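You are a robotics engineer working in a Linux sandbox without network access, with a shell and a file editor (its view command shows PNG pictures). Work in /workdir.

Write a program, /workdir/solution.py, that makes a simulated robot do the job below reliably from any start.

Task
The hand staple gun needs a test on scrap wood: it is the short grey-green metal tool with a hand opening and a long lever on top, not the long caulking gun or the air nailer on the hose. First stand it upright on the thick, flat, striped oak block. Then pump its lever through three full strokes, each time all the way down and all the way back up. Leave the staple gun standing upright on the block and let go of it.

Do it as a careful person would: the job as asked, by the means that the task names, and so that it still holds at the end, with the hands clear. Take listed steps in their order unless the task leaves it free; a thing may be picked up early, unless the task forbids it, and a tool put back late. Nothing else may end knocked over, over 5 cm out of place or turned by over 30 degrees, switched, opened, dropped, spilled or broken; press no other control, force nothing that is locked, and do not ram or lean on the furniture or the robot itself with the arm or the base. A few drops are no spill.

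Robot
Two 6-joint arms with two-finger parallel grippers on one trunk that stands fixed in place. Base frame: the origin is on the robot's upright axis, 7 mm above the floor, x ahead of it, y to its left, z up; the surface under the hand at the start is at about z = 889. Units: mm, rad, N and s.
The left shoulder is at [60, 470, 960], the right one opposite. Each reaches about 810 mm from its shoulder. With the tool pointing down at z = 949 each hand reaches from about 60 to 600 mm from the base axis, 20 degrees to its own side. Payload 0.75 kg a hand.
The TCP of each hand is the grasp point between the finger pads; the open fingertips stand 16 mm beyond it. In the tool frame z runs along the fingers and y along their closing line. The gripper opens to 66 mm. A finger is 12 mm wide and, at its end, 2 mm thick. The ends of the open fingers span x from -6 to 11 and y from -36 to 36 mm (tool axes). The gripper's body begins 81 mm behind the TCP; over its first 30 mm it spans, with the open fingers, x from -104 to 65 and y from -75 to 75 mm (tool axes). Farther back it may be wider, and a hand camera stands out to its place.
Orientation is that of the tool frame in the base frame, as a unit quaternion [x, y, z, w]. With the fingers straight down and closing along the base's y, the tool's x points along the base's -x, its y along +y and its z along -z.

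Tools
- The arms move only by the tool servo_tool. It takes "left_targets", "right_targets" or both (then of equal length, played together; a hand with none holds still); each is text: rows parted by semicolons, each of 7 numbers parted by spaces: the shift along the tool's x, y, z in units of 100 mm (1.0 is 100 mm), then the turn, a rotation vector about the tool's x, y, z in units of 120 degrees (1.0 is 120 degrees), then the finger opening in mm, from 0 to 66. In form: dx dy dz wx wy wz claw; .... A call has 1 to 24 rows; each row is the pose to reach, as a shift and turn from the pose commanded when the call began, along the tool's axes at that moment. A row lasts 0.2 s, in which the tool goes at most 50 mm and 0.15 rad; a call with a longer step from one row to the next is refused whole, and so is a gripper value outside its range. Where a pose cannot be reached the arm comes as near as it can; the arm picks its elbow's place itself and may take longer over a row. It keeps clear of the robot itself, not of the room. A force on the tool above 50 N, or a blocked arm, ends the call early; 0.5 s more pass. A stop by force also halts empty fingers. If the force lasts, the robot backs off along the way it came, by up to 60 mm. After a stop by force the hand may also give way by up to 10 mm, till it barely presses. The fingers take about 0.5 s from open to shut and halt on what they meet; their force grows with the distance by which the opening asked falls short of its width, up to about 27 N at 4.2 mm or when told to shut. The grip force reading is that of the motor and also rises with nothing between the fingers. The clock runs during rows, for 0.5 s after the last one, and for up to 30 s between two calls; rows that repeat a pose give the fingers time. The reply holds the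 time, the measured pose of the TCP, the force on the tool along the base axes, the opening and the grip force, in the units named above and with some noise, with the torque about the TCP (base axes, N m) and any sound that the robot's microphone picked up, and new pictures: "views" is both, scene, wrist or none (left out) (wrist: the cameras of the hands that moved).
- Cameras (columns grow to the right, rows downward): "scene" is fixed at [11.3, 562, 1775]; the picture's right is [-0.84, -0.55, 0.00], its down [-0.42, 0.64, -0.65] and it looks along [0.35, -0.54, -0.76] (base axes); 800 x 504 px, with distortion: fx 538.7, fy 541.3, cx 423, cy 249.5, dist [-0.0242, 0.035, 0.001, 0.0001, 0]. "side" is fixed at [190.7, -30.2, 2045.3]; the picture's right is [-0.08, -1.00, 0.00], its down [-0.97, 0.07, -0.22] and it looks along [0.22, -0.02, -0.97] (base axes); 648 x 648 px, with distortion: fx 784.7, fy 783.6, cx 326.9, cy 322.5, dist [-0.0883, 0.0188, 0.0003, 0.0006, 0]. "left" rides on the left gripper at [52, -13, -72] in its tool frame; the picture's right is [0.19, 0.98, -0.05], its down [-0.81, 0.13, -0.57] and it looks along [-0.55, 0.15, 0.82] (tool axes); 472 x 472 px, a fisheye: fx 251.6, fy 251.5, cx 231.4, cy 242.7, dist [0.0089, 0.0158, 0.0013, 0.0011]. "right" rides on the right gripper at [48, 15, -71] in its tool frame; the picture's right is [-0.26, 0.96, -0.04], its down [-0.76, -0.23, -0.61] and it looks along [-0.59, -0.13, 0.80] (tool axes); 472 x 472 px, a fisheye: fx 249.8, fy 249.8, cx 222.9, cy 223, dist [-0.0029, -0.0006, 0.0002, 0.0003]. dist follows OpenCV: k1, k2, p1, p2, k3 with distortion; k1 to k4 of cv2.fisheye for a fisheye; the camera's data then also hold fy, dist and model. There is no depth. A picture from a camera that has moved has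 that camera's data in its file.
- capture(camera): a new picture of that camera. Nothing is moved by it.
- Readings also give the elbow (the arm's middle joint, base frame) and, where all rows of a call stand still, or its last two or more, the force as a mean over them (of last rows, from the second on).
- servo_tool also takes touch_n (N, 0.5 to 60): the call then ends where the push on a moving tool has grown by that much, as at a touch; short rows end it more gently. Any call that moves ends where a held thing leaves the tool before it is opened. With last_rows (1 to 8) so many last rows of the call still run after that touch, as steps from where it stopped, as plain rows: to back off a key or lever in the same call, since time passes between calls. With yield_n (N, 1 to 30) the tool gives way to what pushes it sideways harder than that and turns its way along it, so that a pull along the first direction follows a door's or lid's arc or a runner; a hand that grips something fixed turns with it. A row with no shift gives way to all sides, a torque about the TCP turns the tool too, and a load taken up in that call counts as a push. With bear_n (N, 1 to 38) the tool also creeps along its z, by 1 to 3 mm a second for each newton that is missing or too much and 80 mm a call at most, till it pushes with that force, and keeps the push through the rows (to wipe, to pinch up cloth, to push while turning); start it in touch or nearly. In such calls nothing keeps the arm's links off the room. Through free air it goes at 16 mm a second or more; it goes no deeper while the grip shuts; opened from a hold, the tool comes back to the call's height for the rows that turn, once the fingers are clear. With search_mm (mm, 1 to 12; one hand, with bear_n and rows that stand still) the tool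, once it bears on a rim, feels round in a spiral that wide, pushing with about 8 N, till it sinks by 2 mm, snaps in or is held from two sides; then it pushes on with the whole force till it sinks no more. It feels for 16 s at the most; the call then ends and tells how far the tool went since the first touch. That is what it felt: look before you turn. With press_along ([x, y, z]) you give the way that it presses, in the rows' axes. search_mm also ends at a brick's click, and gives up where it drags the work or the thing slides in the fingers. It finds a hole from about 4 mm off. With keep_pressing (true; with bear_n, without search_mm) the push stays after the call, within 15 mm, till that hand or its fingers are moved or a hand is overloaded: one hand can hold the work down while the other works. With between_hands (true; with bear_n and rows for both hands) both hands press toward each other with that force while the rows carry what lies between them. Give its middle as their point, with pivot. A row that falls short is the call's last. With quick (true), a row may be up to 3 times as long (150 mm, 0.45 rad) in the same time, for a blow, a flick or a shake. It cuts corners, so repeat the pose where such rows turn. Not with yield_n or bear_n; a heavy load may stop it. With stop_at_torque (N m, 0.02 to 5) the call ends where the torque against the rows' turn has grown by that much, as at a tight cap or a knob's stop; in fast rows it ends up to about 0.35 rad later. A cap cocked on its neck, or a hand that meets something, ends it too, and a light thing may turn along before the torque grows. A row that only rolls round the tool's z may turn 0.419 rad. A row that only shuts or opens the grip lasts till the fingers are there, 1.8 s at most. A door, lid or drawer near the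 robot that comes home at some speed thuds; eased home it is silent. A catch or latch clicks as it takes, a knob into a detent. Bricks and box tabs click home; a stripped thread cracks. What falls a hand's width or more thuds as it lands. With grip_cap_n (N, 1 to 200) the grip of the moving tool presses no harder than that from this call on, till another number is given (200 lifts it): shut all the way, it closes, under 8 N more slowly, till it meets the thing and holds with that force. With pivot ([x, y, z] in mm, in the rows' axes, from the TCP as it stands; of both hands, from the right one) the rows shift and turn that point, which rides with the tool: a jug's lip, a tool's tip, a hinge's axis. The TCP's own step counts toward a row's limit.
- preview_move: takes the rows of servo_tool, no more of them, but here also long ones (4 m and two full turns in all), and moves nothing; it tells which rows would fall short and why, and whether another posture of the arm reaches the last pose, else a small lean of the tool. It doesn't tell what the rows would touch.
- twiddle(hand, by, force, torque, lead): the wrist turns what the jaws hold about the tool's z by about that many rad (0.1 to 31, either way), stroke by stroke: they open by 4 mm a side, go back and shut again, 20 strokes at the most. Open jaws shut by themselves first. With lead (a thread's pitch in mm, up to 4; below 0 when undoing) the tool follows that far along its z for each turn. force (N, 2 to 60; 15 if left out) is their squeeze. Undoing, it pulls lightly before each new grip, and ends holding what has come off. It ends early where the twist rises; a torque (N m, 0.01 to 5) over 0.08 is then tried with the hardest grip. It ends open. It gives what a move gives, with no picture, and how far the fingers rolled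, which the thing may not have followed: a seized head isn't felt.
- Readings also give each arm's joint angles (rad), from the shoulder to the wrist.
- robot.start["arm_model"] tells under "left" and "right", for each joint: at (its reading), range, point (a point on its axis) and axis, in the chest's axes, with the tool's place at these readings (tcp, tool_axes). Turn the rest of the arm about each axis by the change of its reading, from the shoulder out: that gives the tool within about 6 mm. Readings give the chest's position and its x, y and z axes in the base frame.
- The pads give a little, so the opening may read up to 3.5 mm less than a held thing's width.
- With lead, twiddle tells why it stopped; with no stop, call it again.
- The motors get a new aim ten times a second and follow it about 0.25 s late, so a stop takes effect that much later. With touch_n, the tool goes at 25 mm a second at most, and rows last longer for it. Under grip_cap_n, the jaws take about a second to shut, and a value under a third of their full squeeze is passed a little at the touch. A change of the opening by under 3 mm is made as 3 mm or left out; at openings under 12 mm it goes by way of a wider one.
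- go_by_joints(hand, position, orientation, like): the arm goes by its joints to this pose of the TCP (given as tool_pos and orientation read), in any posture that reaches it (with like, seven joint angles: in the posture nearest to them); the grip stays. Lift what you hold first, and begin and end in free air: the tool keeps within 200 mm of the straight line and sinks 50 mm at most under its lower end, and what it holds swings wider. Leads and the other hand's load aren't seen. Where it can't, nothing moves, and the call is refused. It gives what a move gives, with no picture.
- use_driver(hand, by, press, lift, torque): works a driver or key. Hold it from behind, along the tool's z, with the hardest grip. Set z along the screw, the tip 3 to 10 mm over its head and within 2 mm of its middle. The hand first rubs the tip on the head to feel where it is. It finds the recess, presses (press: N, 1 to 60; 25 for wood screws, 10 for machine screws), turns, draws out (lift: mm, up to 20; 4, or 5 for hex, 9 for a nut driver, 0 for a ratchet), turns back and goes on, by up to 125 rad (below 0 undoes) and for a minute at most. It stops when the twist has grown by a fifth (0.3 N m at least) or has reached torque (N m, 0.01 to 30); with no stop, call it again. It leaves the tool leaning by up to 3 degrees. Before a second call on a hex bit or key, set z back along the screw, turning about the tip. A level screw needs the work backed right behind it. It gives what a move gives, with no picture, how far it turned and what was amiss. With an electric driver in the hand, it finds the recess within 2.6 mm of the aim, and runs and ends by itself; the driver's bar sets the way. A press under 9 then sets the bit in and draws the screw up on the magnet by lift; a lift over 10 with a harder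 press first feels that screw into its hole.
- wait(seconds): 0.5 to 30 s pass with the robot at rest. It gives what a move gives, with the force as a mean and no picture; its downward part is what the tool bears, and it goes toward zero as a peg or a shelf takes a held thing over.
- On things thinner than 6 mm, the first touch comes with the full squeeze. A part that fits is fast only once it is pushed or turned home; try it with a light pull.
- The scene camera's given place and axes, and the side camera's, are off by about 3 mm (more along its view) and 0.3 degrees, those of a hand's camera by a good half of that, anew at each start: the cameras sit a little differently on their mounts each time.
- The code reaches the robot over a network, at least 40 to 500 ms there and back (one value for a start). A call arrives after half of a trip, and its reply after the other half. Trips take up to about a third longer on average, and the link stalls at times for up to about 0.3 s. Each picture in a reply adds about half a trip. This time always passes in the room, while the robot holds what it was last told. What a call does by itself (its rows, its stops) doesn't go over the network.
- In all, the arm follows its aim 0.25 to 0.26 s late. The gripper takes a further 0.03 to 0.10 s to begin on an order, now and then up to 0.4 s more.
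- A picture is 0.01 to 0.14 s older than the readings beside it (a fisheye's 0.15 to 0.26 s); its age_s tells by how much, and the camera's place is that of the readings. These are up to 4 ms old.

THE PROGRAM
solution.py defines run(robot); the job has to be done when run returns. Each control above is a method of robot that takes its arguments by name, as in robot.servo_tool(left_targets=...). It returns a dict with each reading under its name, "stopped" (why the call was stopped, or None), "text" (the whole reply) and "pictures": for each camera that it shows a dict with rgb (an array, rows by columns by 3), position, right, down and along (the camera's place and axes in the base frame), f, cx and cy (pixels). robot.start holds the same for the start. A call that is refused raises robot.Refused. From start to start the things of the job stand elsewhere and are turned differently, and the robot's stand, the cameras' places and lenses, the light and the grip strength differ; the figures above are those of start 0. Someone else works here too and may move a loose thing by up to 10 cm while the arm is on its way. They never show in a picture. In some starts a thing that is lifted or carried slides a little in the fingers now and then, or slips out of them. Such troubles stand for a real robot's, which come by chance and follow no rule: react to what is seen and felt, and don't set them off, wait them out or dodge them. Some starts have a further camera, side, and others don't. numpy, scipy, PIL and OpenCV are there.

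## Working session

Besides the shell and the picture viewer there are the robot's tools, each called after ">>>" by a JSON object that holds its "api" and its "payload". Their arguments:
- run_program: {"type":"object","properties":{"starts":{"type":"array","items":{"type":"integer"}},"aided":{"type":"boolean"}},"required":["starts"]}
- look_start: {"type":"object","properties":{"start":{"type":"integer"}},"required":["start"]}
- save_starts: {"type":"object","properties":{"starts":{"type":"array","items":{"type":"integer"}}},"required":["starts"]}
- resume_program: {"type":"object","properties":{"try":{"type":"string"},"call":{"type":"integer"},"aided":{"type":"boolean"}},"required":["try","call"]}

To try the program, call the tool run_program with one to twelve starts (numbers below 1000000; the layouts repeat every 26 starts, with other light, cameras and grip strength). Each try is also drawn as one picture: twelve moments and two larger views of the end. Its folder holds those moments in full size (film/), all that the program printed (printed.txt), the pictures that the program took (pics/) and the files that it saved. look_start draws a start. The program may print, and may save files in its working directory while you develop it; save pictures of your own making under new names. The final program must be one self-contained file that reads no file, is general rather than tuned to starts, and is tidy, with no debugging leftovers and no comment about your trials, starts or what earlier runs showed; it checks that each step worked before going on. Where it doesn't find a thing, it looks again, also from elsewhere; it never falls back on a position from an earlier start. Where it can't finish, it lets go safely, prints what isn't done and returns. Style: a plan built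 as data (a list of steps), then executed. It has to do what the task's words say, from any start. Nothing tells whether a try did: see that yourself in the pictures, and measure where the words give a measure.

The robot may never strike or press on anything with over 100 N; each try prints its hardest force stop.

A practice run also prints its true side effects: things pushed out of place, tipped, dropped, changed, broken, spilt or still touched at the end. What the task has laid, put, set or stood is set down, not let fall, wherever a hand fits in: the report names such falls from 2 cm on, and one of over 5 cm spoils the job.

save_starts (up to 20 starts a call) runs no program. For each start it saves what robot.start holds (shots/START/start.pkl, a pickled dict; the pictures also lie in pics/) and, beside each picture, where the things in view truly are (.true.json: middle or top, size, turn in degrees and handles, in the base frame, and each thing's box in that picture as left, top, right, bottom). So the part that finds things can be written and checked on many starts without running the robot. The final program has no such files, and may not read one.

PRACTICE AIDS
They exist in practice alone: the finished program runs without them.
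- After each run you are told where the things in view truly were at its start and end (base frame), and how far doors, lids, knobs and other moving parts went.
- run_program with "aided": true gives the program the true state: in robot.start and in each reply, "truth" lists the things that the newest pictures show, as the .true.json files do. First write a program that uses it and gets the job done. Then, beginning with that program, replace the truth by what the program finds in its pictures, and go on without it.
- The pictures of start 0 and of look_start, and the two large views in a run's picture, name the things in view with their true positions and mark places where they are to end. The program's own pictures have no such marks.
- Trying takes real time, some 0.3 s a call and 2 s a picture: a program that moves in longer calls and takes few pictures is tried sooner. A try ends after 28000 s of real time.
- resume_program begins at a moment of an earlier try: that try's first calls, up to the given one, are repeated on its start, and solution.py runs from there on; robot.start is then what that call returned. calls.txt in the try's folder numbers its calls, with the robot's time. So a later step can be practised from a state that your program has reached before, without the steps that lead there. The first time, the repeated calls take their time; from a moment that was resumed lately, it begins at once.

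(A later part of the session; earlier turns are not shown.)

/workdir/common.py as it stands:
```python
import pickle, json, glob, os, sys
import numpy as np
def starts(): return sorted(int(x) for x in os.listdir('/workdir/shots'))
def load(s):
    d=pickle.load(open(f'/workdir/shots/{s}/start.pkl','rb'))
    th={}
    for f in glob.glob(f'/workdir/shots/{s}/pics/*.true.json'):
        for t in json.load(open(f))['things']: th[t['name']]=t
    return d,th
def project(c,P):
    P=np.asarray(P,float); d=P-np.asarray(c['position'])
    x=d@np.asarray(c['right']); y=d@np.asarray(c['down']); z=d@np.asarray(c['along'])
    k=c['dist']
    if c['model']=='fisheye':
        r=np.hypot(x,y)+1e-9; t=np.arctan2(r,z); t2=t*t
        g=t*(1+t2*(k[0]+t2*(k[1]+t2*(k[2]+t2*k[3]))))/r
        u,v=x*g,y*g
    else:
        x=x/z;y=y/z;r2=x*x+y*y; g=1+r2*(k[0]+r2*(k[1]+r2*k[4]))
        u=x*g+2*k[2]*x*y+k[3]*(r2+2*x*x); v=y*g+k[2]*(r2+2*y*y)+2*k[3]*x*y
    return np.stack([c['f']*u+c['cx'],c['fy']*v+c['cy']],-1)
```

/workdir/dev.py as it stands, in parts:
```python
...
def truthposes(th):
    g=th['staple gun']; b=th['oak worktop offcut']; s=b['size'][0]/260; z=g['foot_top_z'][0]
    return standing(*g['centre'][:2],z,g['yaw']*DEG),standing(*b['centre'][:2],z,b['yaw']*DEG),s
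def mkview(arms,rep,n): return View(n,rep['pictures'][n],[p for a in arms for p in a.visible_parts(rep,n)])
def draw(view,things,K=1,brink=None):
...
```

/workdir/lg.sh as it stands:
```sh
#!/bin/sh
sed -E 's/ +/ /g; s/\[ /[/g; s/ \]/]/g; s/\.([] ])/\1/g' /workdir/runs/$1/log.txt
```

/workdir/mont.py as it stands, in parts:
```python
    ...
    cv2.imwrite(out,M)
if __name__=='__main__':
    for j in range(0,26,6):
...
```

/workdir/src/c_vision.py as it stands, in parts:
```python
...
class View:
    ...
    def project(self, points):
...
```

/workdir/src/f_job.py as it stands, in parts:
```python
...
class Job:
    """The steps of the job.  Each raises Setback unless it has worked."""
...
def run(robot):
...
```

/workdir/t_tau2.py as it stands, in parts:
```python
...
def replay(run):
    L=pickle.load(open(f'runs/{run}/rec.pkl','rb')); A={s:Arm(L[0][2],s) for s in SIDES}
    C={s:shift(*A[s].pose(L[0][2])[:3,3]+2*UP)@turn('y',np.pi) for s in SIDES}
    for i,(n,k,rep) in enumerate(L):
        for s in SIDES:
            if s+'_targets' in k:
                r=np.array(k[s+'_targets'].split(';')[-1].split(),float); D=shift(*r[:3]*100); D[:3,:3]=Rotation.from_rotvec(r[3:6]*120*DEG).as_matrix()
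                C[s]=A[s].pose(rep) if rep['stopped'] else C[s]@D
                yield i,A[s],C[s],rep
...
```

```bash
cd /workdir && ./lg.sh 016_start0 | cut -c1-230
```

```text
4 mv l z1301.9 e-4,0,2 d227 L6 F1,0,-7 g66 | T [532 109 949] y-119.0 t0 lev -0.0
6 mv r z1301.7 e-4,0,2 d226 L7 F1,0,-7 g66 | T [532 109 949] y-119.0 t0 lev -0.0
10 look [534.6 110.2 884.3] y-119.6 r-0.0 p-0.0 err [2.6 1.2 -4] -0.6 sup sc0.91/86 si0.86/53 le0.89/76 ri0.85/27 blk 0.95 lv0 skew | T [532 109 949] y-119.0 t0 lev -0.0
10 STEP take R x66 p-48 [534.6 110.2 884.3 -119.6] cpu 31
12 mv r z1114.0 e-1,-1,-2 d136 L10 F-22,0,-7 g66 | T [532 109 949] y-119.0 t0 lev -0.0
17 look [534.3 110.1 884.3] y-119.8 r-0.0 p0.0 err [2.3 1.1 -4] -0.8 sup sc0.84/40 si0.85/39 le0.88/76 ri0.84/102 blk 0.93 lv0 skew [-1.7 -4.2 -4.7 -1.3 -0.5 0.5] | T [532 109 949] y-119.0 t0 lev -0.0
18 mv r z1025.7 e0,1,-1 d162 L5 F-4,0,2 g66 | T [532 109 949] y-119.0 t0 lev -0.0
23 look [534.4 109.2 884.3] y-119.6 r-0.0 p0.0 err [2.4 0.2 -4] -0.6 sup sc0.84/36 si0.83/40 le0.89/71 ri0.88/84 blk 0.93 lv0 skew [-0.5 -1.7 -4.8 -1.5 0.3 0.8] | T [532 109 949] y-119.0 t0 lev -0.0
24 mv r z989.7 e-1,2,3 d180 L36 F31,-1,1 g66 | T [532 109 949] y-119.0 t0 lev -0.0
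25 mv r z989.8 d182 L36 F30,-2,2 g31 | T [531 109 949] y-120.0 t1 lev -0.0
25 STEP slide [465.4 44.5 884.3 -120] cpu 32
30 look [532.7 108.8 884.8] y-120.2 r0.3 p-0.6 err [1.8 0.5 -3.5] -0.2 sup sc0.85/32 si0.84/40 le0.90/69 ri0.76/59 blk 0.92 lv0 skew [-0.4 -0.6 -5.1 -1.6 0.3 1.2] | T [531 109 949] y-120.0 t1 lev -0.0
31 mv r z989.7 e-1,0,0 d228 L34 F25,-2,0 g31 | T [492 73 949] y-119.0 t0 lev -0.0
32 mv r z989.2 e0,-2,-1 d252 L30 F21,-3,0 g31 | T [464 44 949] y-119.0 t0 lev -0.0
32 STEP lower [433.1 -14 988.1 60.5] cpu 33
33 mv r z989.0 e1,-1,6 d253 L7 F13,-1,7 g31 | T [464 45 949] y-119.0 t0 lev -0.0
34 mv r z989.0 e1,-1,12 d253 L1 F10,-2,9 g31 | T [464 46 949] y-119.0 t0 lev -0.0
39 look [464.1 44.3 884.4] y-119.4 r-0.4 p-1.0 err [1 -1 -4] -0.4 sup sc0.81/59 si0.73/38 le0.88/63 ri0.71/65 blk 0.91 lv0 skew [-1.4 0.5 -4.8 -1.9 0.5 1.7] | T [464 46 949] y-119.0 t0 lev -0.0
39 STEP let_go cpu 33
40 mv r z990.5 d253 L1 F2,0,1 g66 | T [464 46 949] y-119.0 t0 lev -0.0
41 mv r z1103.8 e0,0,-5 d231 L30 F-2,0,-10 g66 | T [464 46 949] y-119.0 t0 lev -0.0
46 look [465 46.3 884.3] y-119.3 r-0.0 p0.0 err [1 0.3 -4] -0.3 sup sc0.81/66 si0.75/41 le0.87/71 ri0.77/90 blk 0.91 lv0 skew [-1.2 -1.3 -4.5 -2 -0.4 1] | T [464 46 949] y-119.0 t0 lev -0.0
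46 STEP take R x4 p-40 [465.4 44.5 884.3 -120] cpu 34
47 mv r z1105.2 e-1,0,-3 d230 L29 F-4,0,-8 g66 | T [464 46 949] y-119.0 t0 lev -0.0
48 mv r z1095.2 e-1,-2,-1 d147 L9 F-30,0,-13 g66 | T [464 46 949] y-119.0 t0 lev -0.0
53 look [465.1 46.1 884.3] y-119.0 r-0.0 p0.0 err [1.1 0.1 -4] -0.0 sup sc0.81/66 si0.78/29 le0.87/71 ri0.78/82 blk 0.93 lv0 skew [-0.4 -3.8 -3.5 -1.6 -0.2 0.5] | T [464 46 949] y-119.0 t0 lev -0.0
54 mv r z1050.3 e-1,-1,3 d171 L33 F33,-1,8 g66 | T [464 46 949] y-119.0 t0 lev -0.0
59 look [465.3 46 884.3] y-119.0 r-0.0 p-0.0 err [1.3 0 -4] 0.0 sup sc0.80/58 si0.75/28 le0.88/64 ri0.85/100 blk 0.93 lv0 skew [-0.8 -3.2 -5.9 -1.9 -0 0.7] | T [464 46 949] y-119.0 t0 lev -0.0
60 mv r z1008.8 e-1,-1,1 d189 L34 F32,-2,4 g66 | T [464 46 949] y-119.0 t0 lev -0.0
61 mv r z1009.1 d189 L34 F27,-1,2 g24 | T [464 46 949] y-119.0 t0 lev -0.0
61 STEP slide [405.4 44.5 884.3 -108] cpu 35
66 look [465.5 45.5 883.6] y-119.0 r-0.0 p-0.1 err [1.6 -0.5 -4.8] 0.0 sup sc0.77/53 si0.66/25 le0.86/57 ri0.86/54 blk 0.89 lv0 skew [-0.4 -3 -4.7 -1.9 0.3 0.9] | T [464 46 949] y-119.0 t0 lev -0.0
67 mv r z1011.2 e-1,-5,-2 d205 L36 F30,-3,2 g24 | T [437 42 949] y-114.0 t0 lev -0.0
68 mv r z1011.3 e0,-5,-2 d218 L34 F28,-4,1 g24 | T [407 42 949] y-108.0 t0 lev -0.0
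68 STEP lower [403.9 39.8 1011 72] cpu 36
69 mv r z1011.0 e0,-4,6 d220 L14 F17,-3,8 g24 | T [407 43 949] y-108.0 t0 lev -0.0
70 mv r z1010.9 e1,-4,12 d220 L2 F13,-3,11 g24 | T [407 43 949] y-108.0 t0 lev -0.0
75 look [406.6 41.2 884.6] y-108.8 r-0.1 p-1.0 err [0.1 -0.8 -3.8] -0.8 sup sc0.85/44 si0.63/24 le0.85/45 ri0.69/60 blk 0.89 lv0 skew [-0.4 -4.1 -3.3 -1.7 0.3 1.5] | T [407 43 949] y-108.0 t0 lev -0.0
75 STEP lift_over [444.6 -171.1 924.1 -51.1] cpu 36
76 mv r z1065.8 e2,1,-1 d202 L36 F-18,1,-17 g24 | T [409 46 1002] y-108.0 t1 lev -0.0
81 look [410.9 44.7 937.4] y-108.0 r0.4 p0.3 err [1.4 -1.4 -4] 0.0 sup sc0.85/44 si0.83/25 le0.83/54 ri0.84/52 blk 0.89 lv0 skew [0.7 -3.8 -3.1 -1.9 0.3 1.1] | T [409 46 1002] y-108.0 t1 lev -0.0
82 mv r z1062.7 e4,-1,-7 d202 L24 F4,0,-3 g24 | T [432 -10 998] y-91.0 t1 lev -0.0
83 mv r z1071.0 e3,-1,-5 d198 L37 F-9,2,-14 g24 | T [432 -10 1006] y-91.0 t1 lev -0.0
88 look [432 -12 942.1] y-91.3 r-0.4 p-0.5 err [0.4 -2.4 -3.2] -0.3 sup sc0.81/41 si0.86/29 le0.75/34 ri0.74/62 blk 0.84 lv0 skew [2.6 3.5 4 -4.3 1.3 1] | T [432 -9 1006] y-91.0 t1 lev -0.0
89 mv r z1079.8 e3,-2,-7 d190 L21 F-3,1,-6 g24 | T [436 -95 1015] y-71.0 t2 lev -0.0
94 look [435.6 -95.1 946.1] y-71.1 r-1.3 p2.6 err [1.8 -3.2 -8.3] -0.1 sup sc0.67/32 si0.77/31 le0.63/26 ri0.84/52 blk 0.93 lv0 skew [1.1 -3.4 -6.3 -1.9 0.1 1.3] | T [436 -94 1015] y-71.0 t2 lev -0.0
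95 mv r z1082.0 e1,-1,-1 d162 L14 F-26,9,-16 g24 | T [441 -172 1018] y-51.0 t3 lev -0.0
100 look [437.6 -173 950.2] y-52.0 r-2.0 p4.3 err [1.1 -3.2 -7.4] -1.0 sup sc0.73/27 si0.51/30 le0.66/23 ri0.77/63 blk 0.94 lv0 skew [1.2 -3.4 -5.4 -1.9 -0.3 1.2] | T [441 -172 1018] y-51.0 t3 lev -0.0
100 STEP lower [449.7 -174.9 1050.9 129.7] cpu 39
101 mv r z1068.1 e-1,-1,-4 d169 L15 F10,-2,0 g24 | T [441 -173 1004] y-51.0 t3 lev -0.0
102 mv r z1058.7 e0,-2,-3 d173 L15 F9,-2,0 g24 | T [442 -173 994] y-51.0 t4 lev -0.0
103 mv r z1053.7 e0,-2,-2 d176 L14 F14,-4,5 g24 | T [444 -175 990] y-50.0 t2 lev -0.0
104 mv r z1053.3 e0,-2,3 d178 L8 F21,-7,13 g24 | T [444 -174 990] y-51.0 t2 lev -0.0
105 mv r z1053.0 e-1,-1,9 d182 L3 F18,-8,16 g24 | T [443 -175 989] y-51.0 t1 lev 0.0
105 STEP slide [444.6 -171.1 924.1 -51.1] cpu 39
110 look [441 -176.7 917.2] y-52.2 r-1.0 p3.9 err [1.4 -4.3 -11.3] -1.2 sup sc0.68/14 si0.52/16 le0.64/14 ri0.69/60 blk 0.93 lv0 skew [0.4 -3.8 -5.9 -1.7 -0.3 1.4] | T [443 -175 989] y-51.0 t1 lev 0.1
111 mv r z1063.2 e-1,-3,5 d188 L8 F-24,5,-9 g24 | T [442 -166 989] y-50.0 t0 lev -0.0
111 STEP lower [442.8 -166.9 1056 130.8] cpu 39
112 mv r z1063.2 e-1,-3,6 d188 L8 F-17,3,-5 g24 | T [442 -166 989] y-50.0 t0 lev -0.0
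113 mv r z1061.4 e0,-3,10 d189 L-1 F21,-9,20 g24 | T [442 -166 989] y-50.0 t0 lev 1.5
118 look [439.8 -169.2 919.5] y-52.3 r-0.7 p1.7 err [-0.6 -4.2 -8.9] -2.3 sup sc0.71/16 si0.58/10 le0.63/14 ri0.63/81 blk 0.93 lv0 skew [0.3 -4.1 -5 -1.6 -0.3 1.3] | T [442 -166 989] y-50.0 t0 lev 1.7
118 STEP slide [407.8 -210.7 924.1 -63.1] cpu 40
123 look [440.8 -169.4 918.2] y-51.3 r-0.8 p2.3 err [1 -4.7 -10.2] -1.3 sup sc0.71/15 si0.58/10 le0.65/14 ri0.67/72 blk 0.93 lv0 skew [0.3 -4 -5 -1.6 -0.3 1.3] | T [442 -166 989] y-50.0 t0 lev 1.7
124 mv r z1060.4 e1,2,4 d225 L13 F23,-5,8 g24 | T [422 -180 990] y-55.0 t2 lev -0.0
125 mv r z1060.9 e1,2,5 d247 L11 F19,-3,7 g24 | T [407 -200 990] y-61.0 t2 lev -0.0
125 STEP lower [407.3 -207.9 1054.4 119.5] cpu 41
126 mv r z1060.8 e0,2,6 d247 L3 F17,-4,13 g24 | T [407 -200 990] y-61.0 t2 lev -0.0
127 mv r z1059.5 e0,3,11 d249 L-3 F13,-4,18 g24 | T [407 -200 990] y-61.0 t2 lev 0.7
132 look [407.5 -203 915.9] y-62.3 r1.4 p3.9 err [1 -7.3 -13.6] -1.3 sup sc0.66/23 si0.61/8 le0.65/14 ri0.67/75 blk 0.95 lv0 skew [0.2 -4 -4.6 -1.7 -0 1.6] | T [407 -200 990] y-61.0 t2 lev 1.0
133 mv r z1066.3 e1,0,6 d249 L9 F19,-6,8 g24 | T [406 -199 990] y-61.0 t1 lev -0.0
133 STEP lower [405.6 -204.1 1057.8 119.6] cpu 41
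134 mv r z1066.3 e1,0,6 d249 L1 F13,-5,13 g24 | T [406 -199 990] y-61.0 t1 lev -0.0
135 mv r z1065.6 e0,0,11 d251 L-4 F14,-6,20 g24 | T [405 -199 990] y-61.0 t2 lev 0.6
140 look [407.5 -199.8 921] y-61.8 r1.6 p1.9 err [2 -3.4 -8.4] -0.8 sup sc0.74/23 si0.72/13 le0.67/17 ri0.82/57 blk 0.94 lv0 skew [0.2 -3.4 -4.3 -1.9 -0.1 1.4] | T [405 -199 990] y-61.0 t2 lev 0.8
140 STEP let_go cpu 42
141 mv r z1057.8 d251 L-4 F-2,0,-2 g66 | T [407 -198 989] y-61.0 t0 lev -0.0
142 mv r z1137.2 e-1,-1,-2 d216 L7 F-17,6,-10 g66 | T [407 -198 989] y-61.0 t0 lev -0.0
147 look [407.1 -198.3 924.1] y-61.4 r0.0 p0.0 err [0.1 -0.3 -4.2] -0.4 sup sc0.89/58 si0.80/37 le0.67/27 ri0.83/75 blk 0.94 lv0 skew [2.1 -4.7 -5.3 -1.8 0.2 1.2] | T [407 -198 989] y-61.0 t0 lev -0.0
147 STEP reach_lever cpu 43
148 mv r z1137.4 e-1,0,-2 d212 L6 F-18,6,-12 g66 | T [407 -198 989] y-61.0 t0 lev -0.0
149 mv r z1138.9 e0,-1,0 d205 L6 F9,0,10 g66 | T [407 -198 989] y-61.0 t0 lev -0.0
154 look [406.3 -198.5 924.1] y-61.1 r-0.0 p0.0 err [-0.7 -0.5 -4.2] -0.1 sup sc0.89/46 si0.04/0 le0.66/27 ri0.77/82 blk 0.93 lv0 skew [0.1 -1.6 -0.6 -1.6 -0.7 0.2] | T [407 -198 989] y-61.0 t0 lev -0.0
155 mv r z1138.2 d205 L6 F0,-1,1 g0 | T [407 -198 989] y-61.0 t0 lev -0.0
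156 mv r z1123.2 e-1,-2,1 d217 L16 F22,0,12 g0 | T [407 -198 989] y-61.0 t0 lev -0.0
161 look [406.5 -198.9 924.1] y-61.3 r-0.0 p0.0 err [-0.5 -0.9 -4.2] -0.3 sup sc0.90/45 si0.51/3 le0.67/25 ri0.77/71 blk 0.94 lv0 skew [1.2 -0.6 -2.3 -1.8 -0.6 -0.2] | T [407 -198 989] y-61.0 t0 lev -0.0
161 STEP press_down cpu 44
162 mv r z1107.4 e0,0,0 d227 L17 F24,0,11 g0 | T [407 -198 989] y-61.0 t0 lev -0.0
163 mv r z1103.7 e-2,0,8 d235 L9 F19,-1,13 g0 | T [406 -198 989] y-61.0 t0 lev 0.3
164 mv r z1099.1 e-2,2,8 d237 L1 F15,0,16 g0 | T [406 -198 989] y-61.0 t1 lev 2.5
165 mv r z1096.3 e-2,1,9 d239 L-7 F6,0,15 g0 | T [406 -198 989] y-61.0 t0 lev 3.7
166 mv r z1087.8 e0,2,4 d239 L-11 F6,1,19 g0 | T [407 -198 989] y-61.0 t0 lev 7.6
167 mv r z1079.1 e0,1,3 d242 L-14 F5,1,21 g0 | T [407 -198 989] y-61.0 t0 lev 11.5
168 mv r z1068.1 e1,0,1 d246 L-15 F8,2,26 g0 | T [407 -198 989] y-61.0 t0 lev 16.5
169 mv r z1057.3 e1,-1,1 d251 L-17 F10,2,30 g0 | T [407 -198 989] y-61.0 t1 lev 21.5
170 mv r z1056.8 e0,-1,4 d251 L-20 F8,1,31 g0 | T [407 -198 989] y-61.0 t0 lev 21.7
171 mv r z1051.9 e-1,-1,-1 d253 L-19 F10,0,32 g0 | T [407 -198 989] y-61.0 t0 lev 23.8
172 mv r z1051.5 e1,-1,4 d253 L-23 F11,0,36 g0 | T [407 -198 989] y-61.0 t1 lev 24.0
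173 mv r z1051.6 e0,-1,4 d254 L-27 F1,0,33 g0 | T [407 -198 989] y-61.0 t0 lev 24.0
174 mv r z1051.6 e0,-1,4 d254 L-31 F6,0,40 g0 | T [407 -198 989] y-61.0 t0 lev 24.0
179 look [406.7 -199.2 924.1] y-61.7 r-0.0 p0.0 err [-0.3 -1.2 -4.2] -0.7 sup sc0.83/25 si0.66/9 le0.62/18 ri0.81/50 blk 0.92 lv24 skew [2.3 -1.9 -2.5 -1.4 -0.2 0.1] | T [407 -198 989] y-61.0 t0 lev 24.0
179 STEP let_up cpu 44
180 mv r z1100.8 d233 L0 F-14,1,-3 g0 | T [406 -198 989] y-61.0 t1 lev 1.5
181 mv r z1120.7 e-1,1,-2 d221 L6 F-19,1,-12 g0 | T [407 -198 989] y-61.0 t0 lev -0.0
186 look [406.6 -198.8 924.1] y-61.3 r-0.0 p0.0 err [-0.4 -0.8 -4.2] -0.3 sup sc0.90/46 si0.52/4 le0.68/25 ri0.77/72 blk 0.93 lv0 skew [1.5 -0.5 -2.5 -1.8 -0.5 -0.3] | T [407 -198 989] y-61.0 t0 lev -0.0
186 STEP press_down cpu 45
187 mv r z1105.6 e2,1,-2 d227 L8 F11,1,8 g0 | T [407 -198 989] y-61.0 t0 lev -0.0
188 mv r z1097.5 e2,3,2 d233 L6 F20,2,17 g0 | T [407 -198 989] y-61.0 t0 lev 3.2
189 mv r z1091.0 e0,1,6 d239 L0 F13,1,15 g0 | T [407 -200 989] y-61.0 t0 lev 6.2
190 mv r z1085.1 e-1,1,6 d242 L-5 F17,1,20 g0 | T [406 -201 989] y-61.0 t1 lev 8.9
191 mv r z1077.8 e-1,0,5 d244 L-10 F15,1,23 g0 | T [407 -200 989] y-61.0 t0 lev 12.1
192 mv r z1073.3 e0,0,8 d246 L-17 F9,2,24 g0 | T [407 -200 989] y-61.0 t0 lev 14.1
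193 mv r z1067.0 e0,-1,6 d248 L-23 F5,2,26 g0 | T [407 -200 989] y-61.0 t0 lev 17.0
194 mv r z1059.4 e0,-1,4 d250 L-28 F2,1,28 g0 | T [407 -200 989] y-61.0 t0 lev 20.2
195 mv r z1051.1 e0,-2,4 d254 L-32 F3,0,36 g0 | T [407 -200 989] y-61.0 t0 lev 24.0
196 mv r z1051.3 e2,-2,4 d253 L-36 F13,0,48 g0 | T [408 -200 989] y-61.0 t1 lev 24.0
197 !! SETBACK in drive the right arm did not get there: stopped in row 1 (right hand): the force on the tool passed its limit at 50 N (the readings are f
197 mv r z1068.2 e1,0,21 d253 L0 F-3,0,13 g3 | T [409 -200 989] y-61.0 t0 lev 16.5
202 look [408.3 -201.2 924.1] y-61.8 r-0.0 p0.0 err [-0.7 -1.2 -4.2] -0.8 sup sc0.82/28 si0.65/9 le0.56/20 ri0.53/59 blk 0.88 lv16 skew [1.2 -1.3 -2 -1.7 -0.6 0] | T [409 -200 989] y-61.0 t0 lev 16.0
202 STEP let_up cpu 45
203 mv r z1095.8 d233 L4 F-13,3,-1 g1 | T [408 -201 989] y-61.0 t1 lev 4.5
204 mv r z1113.6 e2,1,-9 d219 L14 F-20,1,-12 g0 | T [409 -200 989] y-61.0 t0 lev -0.0
209 look [408.4 -201.3 924.1] y-61.4 r-0.0 p0.0 err [-0.6 -1.3 -4.2] -0.4 sup sc0.87/42 si0.59/5 le0.67/24 ri0.78/69 blk 0.94 lv0 skew [1.8 -0.9 -2.7 -1.7 -0.5 -0.3] | T [409 -200 989] y-61.0 t0 lev -0.0
209 STEP press_down cpu 46
210 mv r z1104.8 e1,2,-3 d227 L20 F21,0,14 g0 | T [408 -201 989] y-61.0 t0 lev -0.0
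211 mv r z1101.5 e-2,4,6 d235 L14 F20,3,16 g1 | T [408 -201 990] y-61.0 t1 lev 1.7
212 mv r z1095.9 e-2,0,7 d238 L7 F15,3,17 g1 | T [409 -204 989] y-61.0 t0 lev 4.0
213 mv r z1089.3 e-2,-1,6 d240 L1 F9,2,19 g1 | T [410 -205 989] y-61.0 t0 lev 7.0
214 mv r z1082.7 e-1,-2,6 d243 L-3 F5,1,20 g1 | T [410 -205 989] y-61.0 t0 lev 9.9
215 mv r z1076.6 e-1,-2,6 d245 L-9 F1,0,22 g1 | T [410 -205 989] y-61.0 t0 lev 12.6
216 mv r z1068.4 e0,-3,4 d248 L-13 F0,0,25 g1 | T [411 -205 989] y-61.0 t1 lev 16.3
217 mv r z1059.1 e0,-3,3 d251 L-16 F0,-2,29 g1 | T [411 -205 989] y-61.0 t1 lev 20.4
218 mv r z1052.7 e0,-3,6 d253 L-21 F-3,-4,30 g1 | T [411 -204 989] y-61.0 t1 lev 23.3
219 mv r z1051.2 e0,-2,3 d254 L-24 F-8,-3,27 g1 | T [411 -203 989] y-61.0 t0 lev 23.9
220 mv r z1051.0 e0,-2,4 d254 L-28 F-17,-4,24 g1 | T [411 -203 989] y-61.0 t0 lev 24.0
221 mv r z1050.9 e0,-2,4 d254 L-32 F-14,-6,29 g1 | T [411 -203 989] y-61.0 t0 lev 24.0
226 look [410.2 -203.9 924.1] y-61.8 r-0.0 p0.0 err [-0.8 -0.9 -4.2] -0.8 sup sc0.83/25 si0.69/9 le0.59/17 ri0.85/47 blk 0.90 lv24 skew [3.7 -0.9 -3.9 -1.5 0.5 0.2] | T [411 -203 989] y-61.0 t0 lev 24.0
226 STEP let_up cpu 46
227 mv r z1095.1 d234 L5 F-14,2,-2 g0 | T [410 -203 989] y-61.0 t0 lev 3.7
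228 mv r z1113.6 e1,0,-9 d221 L14 F-20,1,-12 g0 | T [410 -203 989] y-61.0 t0 lev -0.0
233 look [410.1 -203.8 924.1] y-61.5 r-0.0 p-0.0 err [0.1 -0.8 -4.2] -0.5 sup sc0.88/43 si0.58/5 le0.67/24 ri0.73/71 blk 0.93 lv0 skew [2.8 -3.3 -2.4 -1 -0.1 -0.2] | T [410 -203 989] y-61.0 t0 lev -0.0
233 STEP finish cpu 47
234 mv r z1130.6 e2,0,-9 d205 L14 F-21,1,-14 g0 | T [410 -203 989] y-61.0 t0 lev -0.0
235 mv r z1129.7 d205 L14 F-9,0,-9 g66 | T [410 -203 989] y-61.0 t0 lev -0.0
236 mv r z1297.9 e5,3,-2 d226 L7 F9,0,14 g66 | T [410 -203 989] y-61.0 t0 lev -0.0
241 look [411.1 -203.7 924.1] y-61.5 r-0.0 p-0.0 err [1.1 -0.7 -4.2] -0.5 sup sc0.87/58 si0.74/48 le0.66/26 ri0.86/81 blk 0.93 lv0 skew | T [410 -203 989] y-61.0 t0 lev -0.0
242 !! SETBACK in drive the left arm did not get there: out of reach
242 mv l z1275.9 e17,-16,16 d199 L0 F4,-1,9 g66 | T [410 -203 989] y-61.0 t0 lev -0.0
```

View /workdir/runs/016_start0/film.png

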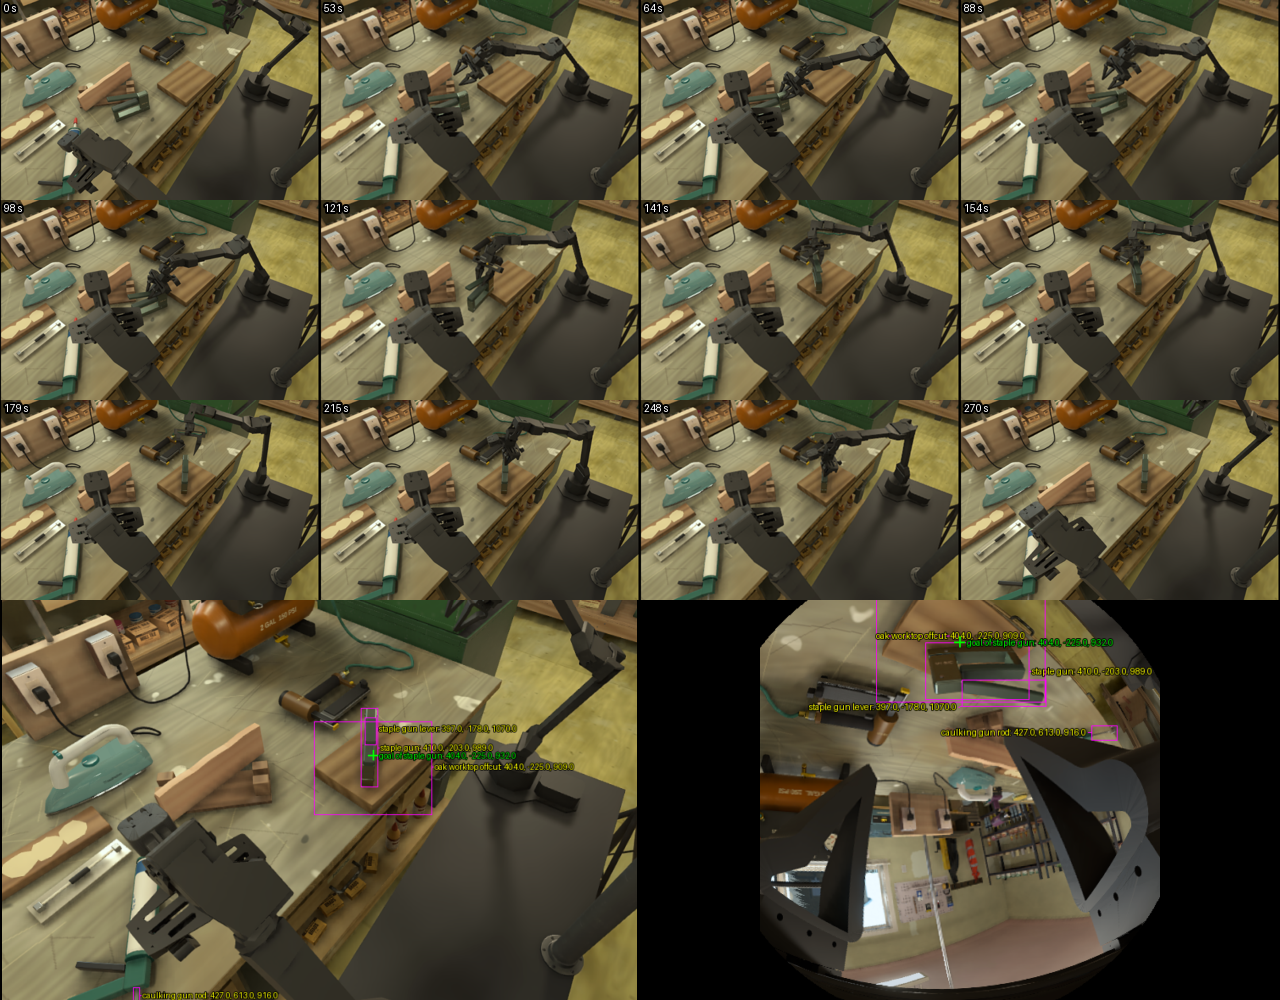

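```bash
cd /workdir; grep -l "class Replay" *.py exp/*.py; ./lg.sh 016_start8 | sed -E 's/ sup .* blk/ blk/; s/skew \[[^]]*\]//' | cut -c1-170
```

```text
4 mv l z1302.0 e-5,2,2 d227 L3 F4,0,1 g66 | T [575 177 879] y133.0 t0 lev -0.0
6 mv r z1304.5 e-6,-4,4 d226 L0 F7,0,15 g66 | T [575 177 879] y133.0 t0 lev -0.0
10 look [575.5 176.1 825.5] y132.9 r-0.0 p0.0 err [0.5 -0.9 1] -0.1 blk 0.96 lv0 skew | T [575 177 879] y133.0 t0 lev -0.0
10 STEP take L x2 p-64 [575.5 176.1 825.5 132.9] cpu 29
12 mv l z1064.5 e-1,2,-1 d248 L3 F2,1,5 g66 | T [575 177 879] y133.0 t0 lev -0.0
17 look [575.1 175.9 825.5] y132.7 r-0.0 p0.0 err [0.1 -1.1 1] -0.3 blk 0.97 lv0  | T [575 177 879] y133.0 t0 lev -0.0
18 mv l z978.6 e0,-1,0 d253 L3 F1,-1,5 g66 | T [575 177 879] y133.0 t0 lev -0.0
23 look [575 175.9 825.5] y132.8 r-0.0 p0.0 err [0 -1.1 1] -0.2 blk 0.95 lv0  | T [575 177 879] y133.0 t0 lev -0.0
24 mv l z938.5 e-1,0,0 d252 L3 F2,0,6 g66 | T [575 177 879] y133.0 t0 lev -0.0
25 mv l z937.8 d251 L4 F0,-1,5 g23 | T [575 177 879] y133.0 t0 lev -0.0
25 STEP slide [487.5 104.9 825.5 96] cpu 30
30 look [574.1 173.4 828] y132.9 r0.5 p0.5 err [-0.9 -3 3.6] -0.1 blk 0.92 lv0  | T [575 177 879] y133.0 t0 lev -0.0
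31 mv l z936.4 e0,3,0 d251 L20 F-16,-1,-3 g23 | T [549 155 879] y121.0 t1 lev -0.0
32 mv l z937.3 e0,3,1 d246 L18 F-16,-3,-2 g23 | T [523 131 879] y109.0 t1 lev -0.0
33 mv l z938.1 e0,4,2 d238 L16 F-16,-4,-2 g23 | T [495 108 879] y96.0 t0 lev -0.0
33 STEP lower [486.7 109.2 934.5 -84.7] cpu 31
34 mv l z937.9 e-1,3,6 d237 L5 F3,2,5 g23 | T [493 107 879] y96.0 t0 lev -0.0
35 mv l z937.8 e0,2,12 d237 L0 F3,3,7 g23 | T [493 107 879] y96.0 t0 lev -0.0
40 look [486.5 103.6 828.9] y97.5 r2.0 p2.3 err [-4.9 -0.9 4.4] 1.5 blk 0.95 lv0  | T [493 107 879] y96.0 t0 lev -0.0
40 STEP lift_over [479.1 -111.6 861.6 113.3] cpu 31
41 mv l z987.3 e5,5,-2 d222 L34 F-12,-3,-11 g23 | T [524 94 925] y97.0 t4 lev -0.0
46 look [522.1 91.8 876.3] y97.2 r-1.3 p-0.1 err [-3.1 -1.5 5.9] 0.2 blk 0.95 lv0  | T [524 93 925] y97.0 t4 lev -0.0
47 mv l z982.2 e3,3,-7 d224 L26 F-3,1,-5 g23 | T [500 33 920] y101.0 t3 lev -0.0
48 mv l z993.8 e9,5,-2 d220 L37 F-12,-2,-11 g23 | T [506 30 932] y101.0 t3 lev -0.0
53 look [506.6 28.6 882.8] y102.3 r-2.7 p-0.5 err [-1.7 -1.4 6.3] 1.3 blk 0.96 lv0  | T [506 29 931] y101.0 t3 lev -0.0
54 mv l z992.8 e-2,0,-4 d207 L29 F-21,-2,-6 g23 | T [487 -42 931] y107.0 t3 lev -0.0
59 look [489.7 -43.9 879.1] y107.8 r-2.8 p0.8 err [-1.1 -1 2.6] 0.8 blk 0.94 lv0  | T [488 -43 931] y107.0 t3 lev -0.0
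60 mv l z997.4 e-2,1,-5 d170 L33 F-22,-2,-6 g23 | T [486 -110 936] y112.0 t4 lev -0.0
65 look [490.3 -109.3 883.3] y112.3 r-3.8 p1.2 err [0.6 0.3 1.7] 0.3 blk 0.94 lv0  | T [486 -110 936] y112.0 t4 lev -0.0
65 STEP lower [479.2 -109.6 973.8 -70.5] cpu 34
66 mv l z979.9 e-3,0,-7 d173 L26 F3,0,0 g23 | T [485 -110 919] y112.0 t4 lev -0.0
67 mv l z977.5 e-3,0,-3 d174 L22 F2,0,0 g23 | T [484 -108 916] y112.0 t3 lev -0.0
68 mv l z977.4 e-2,-2,3 d172 L25 F-17,-2,-1 g23 | T [484 -110 916] y112.0 t3 lev -0.0
69 mv l z977.1 e-1,0,9 d172 L10 F6,2,3 g23 | T [485 -110 916] y112.0 t3 lev -0.0
69 STEP slide [479.1 -111.6 861.6 113.3] cpu 34
74 look [486.6 -108.8 863.7] y112.1 r-2.3 p-0.3 err [-0.3 0 2.2] 0.1 blk 0.93 lv0  | T [485 -110 916] y112.0 t3 lev -0.0
74 STEP slide [479.1 -111.6 861.6 113.3] cpu 34
79 look [486.8 -108.4 863.5] y111.9 r-2.3 p-0.5 err [-0.1 0.3 2] -0.1 blk 0.92 lv0  | T [485 -110 916] y112.0 t3 lev -0.0
79 STEP let_go cpu 35
80 mv l z978.6 d172 L11 F-1,0,0 g66 | T [487 -109 916] y112.0 t0 lev -0.0
81 mv l z1097.8 e-1,1,-1 d141 L36 F-3,0,-7 g66 | T [487 -109 916] y112.0 t0 lev -0.0
86 look [487.3 -108.8 861.6] y112.4 r0.0 p-0.0 err [0.3 0.2 0.1] 0.4 blk 0.95 lv0  | T [487 -109 916] y112.0 t0 lev -0.0
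86 STEP take R x8 p8 [479.1 -111.6 861.6 113.3] cpu 36
87 mv l z1097.6 e-1,0,-2 d135 L11 F-27,-3,-7 g66 | T [487 -109 916] y112.0 t0 lev -0.0
89 mv l z1302.3 e-1,0,2 d226 L2 F8,0,12 g66 | T [487 -109 916] y112.0 t0 lev -0.0
90 mv r z1064.2 e-2,1,-3 d158 L9 F-28,1,-12 g66 | T [487 -109 916] y112.0 t0 lev -0.0
95 look [487.8 -109.1 861.6] y112.3 r0.0 p-0.0 err [0.8 -0.1 0.1] 0.3 blk 0.93 lv0  | T [487 -109 916] y112.0 t0 lev -0.0
96 mv r z1009.5 e0,0,-2 d155 L8 F-31,1,-11 g66 | T [487 -109 916] y112.0 t0 lev -0.0
101 look [487.1 -108.8 861.6] y112.4 r0.0 p-0.0 err [0.1 0.2 0.1] 0.4 blk 0.93 lv0  | T [487 -109 916] y112.0 t0 lev -0.0
102 mv r z970.4 e-1,-1,-1 d170 L28 F36,-2,5 g66 | T [487 -109 916] y112.0 t0 lev -0.0
103 mv r z970.1 d171 L28 F-1,0,-3 g20 | T [487 -110 916] y112.0 t0 lev -0.0
103 STEP slide [487.5 -165.1 861.6 41.3] cpu 37
108 look [486.5 -109.3 862.2] y112.5 r0.4 p-0.2 err [-0.1 0.6 0.7] 0.5 blk 0.94 lv0  | T [487 -110 916] y112.0 t0 lev -0.0
109 mv r z971.4 e0,3,-1 d193 L27 F33,0,4 g20 | T [486 -125 916] y89.0 t0 lev -0.0
110 mv r z971.7 e0,4,-1 d209 L26 F30,1,4 g20 | T [489 -144 916] y66.0 t1 lev -0.0
111 mv r z971.6 e-1,3,-1 d220 L25 F22,0,1 g20 | T [490 -165 916] y42.0 t1 lev -0.0
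111 STEP lower [491.3 -159.6 970.6 -138.8] cpu 37
112 mv r z971.4 e0,3,6 d220 L5 F12,0,11 g20 | T [491 -165 916] y41.0 t1 lev -0.0
113 mv r z971.1 e0,2,11 d222 L0 F13,0,14 g20 | T [491 -165 916] y41.0 t1 lev -0.0
118 look [491.3 -165.5 863.2] y40.9 r0.2 p0.9 err [0.1 -0.1 1.7] -0.1 blk 0.95 lv0  | T [492 -165 916] y41.0 t1 lev -0.0
118 STEP let_go cpu 38
119 mv r z971.4 d222 L0 F-5,0,-2 g66 | T [492 -166 916] y41.0 t0 lev -0.0
120 mv r z1060.0 e0,0,-1 d173 L7 F-27,0,-12 g66 | T [492 -166 916] y41.0 t0 lev -0.0
125 look [492 -164.2 861.6] y41.4 r0.0 p0.0 err [-0 1.8 0.1] 0.4 blk 0.94 lv0  | T [492 -166 916] y41.0 t0 lev -0.0
125 STEP reach_lever cpu 39
126 mv r z1060.4 e2,2,1 d214 L17 F24,1,9 g66 | T [492 -166 916] y41.0 t0 lev -0.0
131 look [492 -164.8 861.6] y41.4 r0.0 p0.0 err [-0 1.2 0.1] 0.4 blk 0.95 lv0  | T [492 -166 916] y41.0 t0 lev -0.0
132 mv r z1060.3 d215 L17 F17,1,4 g0 | T [492 -166 916] y41.0 t0 lev -0.0
133 mv r z1043.5 e0,1,0 d225 L18 F24,0,8 g0 | T [492 -166 916] y41.0 t0 lev -0.0
138 look [491.9 -165 861.6] y41.3 r0.0 p0.0 err [-0.1 1 0.1] 0.3 blk 0.95 lv0  | T [492 -166 916] y41.0 t0 lev -0.0
138 STEP press_down cpu 40
139 mv r z1031.3 e0,0,2 d234 L15 F21,0,8 g0 | T [492 -166 916] y41.0 t0 lev -0.0
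140 mv r z1026.2 e-2,0,9 d240 L6 F10,0,9 g0 | T [492 -166 916] y41.0 t0 lev 2.4
141 mv r z1024.3 e-2,-1,10 d241 L-3 F2,0,13 g0 | T [492 -165 916] y41.0 t0 lev 3.1
142 mv r z1017.0 e0,0,5 d241 L-8 F-1,0,15 g0 | T [495 -163 916] y41.0 t0 lev 6.5
143 mv r z1006.7 e1,0,2 d245 L-10 F7,-1,21 g0 | T [495 -163 916] y41.0 t0 lev 11.3
144 mv r z996.8 e2,0,2 d250 L-12 F9,0,23 g0 | T [495 -163 916] y41.0 t0 lev 15.9
145 mv r z990.2 e3,0,5 d253 L-17 F17,0,28 g0 | T [495 -163 916] y41.0 t0 lev 19.0
146 mv r z983.4 e3,0,5 d256 L-23 F22,0,32 g0 | T [494 -163 916] y41.0 t0 lev 22.6
147 mv r z983.1 e2,0,4 d256 L-26 F15,0,31 g0 | T [493 -164 916] y41.0 t0 lev 22.6
148 mv r z982.1 e-1,0,3 d256 L-29 F6,0,29 g0 | T [491 -165 916] y41.0 t0 lev 23.0
149 mv r z981.9 e-1,0,4 d256 L-33 F10,1,35 g0 | T [491 -165 916] y41.0 t0 lev 23.1
150 mv r z980.1 e0,0,2 d257 L-35 F7,0,36 g0 | T [491 -165 916] y41.0 t0 lev 24.0
151 mv r z980.0 e0,0,4 d257 L-39 F0,-1,39 g0 | T [491 -165 916] y41.0 t0 lev 24.0
152 mv r z979.9 e-1,0,4 d257 L-43 F-9,0,37 g0 | T [491 -165 916] y41.0 t0 lev 24.0
157 look [491.1 -164 861.6] y41.3 r0.0 p0.0 err [0.1 1 0.1] 0.3 blk 0.95 lv24  | T [491 -165 916] y41.0 t0 lev 24.0
157 STEP let_up cpu 40
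158 !! SETBACK in drive the right arm did not get there: stopped in row 3 (right hand): the force on the tool passed its limit at 51 N (the readings are f
158 mv r z997.6 d256 L0 F-10,0,11 g2 | T [493 -164 916] y41.0 t0 lev 16.2
```

```bash
cd /workdir && ls runs/016_start0/pics | head -8; cat mont.py | head -20; cat > rp.py <<'E'
# replay a recorded run offline with the current sources: R=replay(run,upto) -> job
from dev import *
from PIL import Image
class Done(BaseException): pass
class Replay:
    class Refused(Exception): pass
    def __init__(s,run,upto):
        s.run=run; s.L=pickle.load(open(f'runs/{run}/rec.pkl','rb')); s.i=0; s.upto=upto; s.start=s.get(0)
    def get(s,i):
        rep=s.L[i][2]
        for c,p in rep['pictures'].items():
            f=f'runs/{s.run}/pics/{i:03d}_{c}.png'
            if os.path.exists(f): p['rgb']=np.array(Image.open(f).convert('RGB'))
        return rep
    def __getattr__(s,n):
        def f(**k):
            if s.i>=min(s.upto,len(s.L)-1): raise Done
            if n=='wait':
                while s.L[s.i+1][0]!=n: s.i+=1
            if s.L[s.i+1][0]!=n: return s.get(s.i)
            s.i+=1; return s.get(s.i)
        return f
    def truth(s,name='staple gun'):
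        for _,_,rep in s.L[s.i::-1]:
            for t in rep.get('truth',[]):
                if t['name']==name: return t
JOB=[]
_ji=Job.__init__
def _init(s,r): _ji(s,r); JOB.append(s)
Job.__init__=_init
def replay(run_,upto):
    r=Replay(run_,upto)
    try: run(r)
    except Done: pass
    return JOB[-1],r
def crop(v,things,K=3,R=70,c=None):
    u,w=v.project(things[0].middle if c is None else c).astype(int); im=draw(v,things,K); im=cv2.copyMakeBorder(im,*[R*K]*4,cv2.BORDER_CONSTANT)
    return im[w*K:(w+2*R)*K,u*K:(u+2*R)*K]
def show(j,name='v/a.png'):
    th=[j.room.gun,j.room.block,*j.room.clutter]; ims=[]
    for n,v in j.rig.last_views.items():
        own=j.hand is not None and n==j.hand.side
        ims.append(cv2.resize(draw(v,th,2),(840,840),interpolation=cv2.INTER_AREA) if own else cv2.resize(crop(v,th,3),(280,280),interpolation=cv2.INTER_AREA))
    big=[i for i in ims if len(i)>300]; small=np.vstack([i for i in ims if len(i)<300])
    H=max(len(small),840 if big else 0)
    cv2.imwrite(name,np.hstack([np.pad(i,((0,H-len(i)),(0,0),(0,0))) for i in big+[small]]))
if __name__=='__main__':
    j,r=replay(sys.argv[1],int(sys.argv[2])); show(j); print(j.room.gun.pose,j.room.gun.size,j.room.gun.stretch,r.truth())
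E
time python rp.py 016_start0 132
```

```text
000_left.json
000_left.png
000_right.json
000_right.png
000_scene.json
000_scene.png
000_side.json
000_side.png
import cv2, sys, numpy as np
def mont(files, cols, out, scale=1.0, labels=None):
    ims=[cv2.imread(f) if isinstance(f,str) else f for f in files]
    ims=[cv2.resize(i,None,fx=scale,fy=scale,interpolation=cv2.INTER_AREA if scale<1 else cv2.INTER_CUBIC) for i in ims]
    h=max(i.shape[0] for i in ims); w=max(i.shape[1] for i in ims)
    rows=(len(ims)+cols-1)//cols
    M=np.zeros((rows*h,cols*w,3),np.uint8)
    for k,i in enumerate(ims):
        r,c=divmod(k,cols); M[r*h:r*h+i.shape[0],c*w:c*w+i.shape[1]]=i
        if labels: cv2.putText(M,str(labels[k]),(c*w+4,r*h+18),0,0.6,(0,255,255),2)
    cv2.imwrite(out,M)
if __name__=='__main__':
    for j in range(0,26,6):
        ss=list(range(j,min(j+6,26)))
        mont([f'shots/{s}/pics/000_scene.png' for s in ss],2,f'v/scene{j}.png',1.0,ss)
        mont([f'shots/{s}/pics/000_side.png' for s in ss],3,f'v/side{j}.png',0.9,ss)Traceback (most recent call last):
  File "/workdir/rp.py", line 48, in <module>
    j,r=replay(sys.argv[1],int(sys.argv[2])); show(j); print(j.room.gun.pose,j.room.gun.size,j.room.gun.stretch,r.truth())
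        ~~~~~~^^^^^^^^^^^^^^^^^^^^^^^^^^^^^^
  File "/workdir/rp.py", line 33, in replay
    try: run(r)
         ~~~^^^
  File "/workdir/src/f_job.py", line 284, in run
    job.survey()
    ~~~~~~~~~~^^
  File "/workdir/src/f_job.py", line 49, in survey
    views += self.rig.views(SIDES)
             ~~~~~~~~~~~~~~^^^^^^^
  File "/workdir/src/e_act.py", line 146, in views
    view = View(name, self.robot.capture(camera=name)["pictures"][name], parts)
  File "/workdir/src/c_vision.py", line 70, in __init__
    red, green, blue = np.moveaxis(np.log(blur(picture["rgb"].astype(np.float32), 0.6) + 14), 2, 0)
                                               ~~~~~~~^^^^^^^
KeyError: 'rgb'

real	0m0.763s
user	0m0.510s
sys	0m0.119s
```

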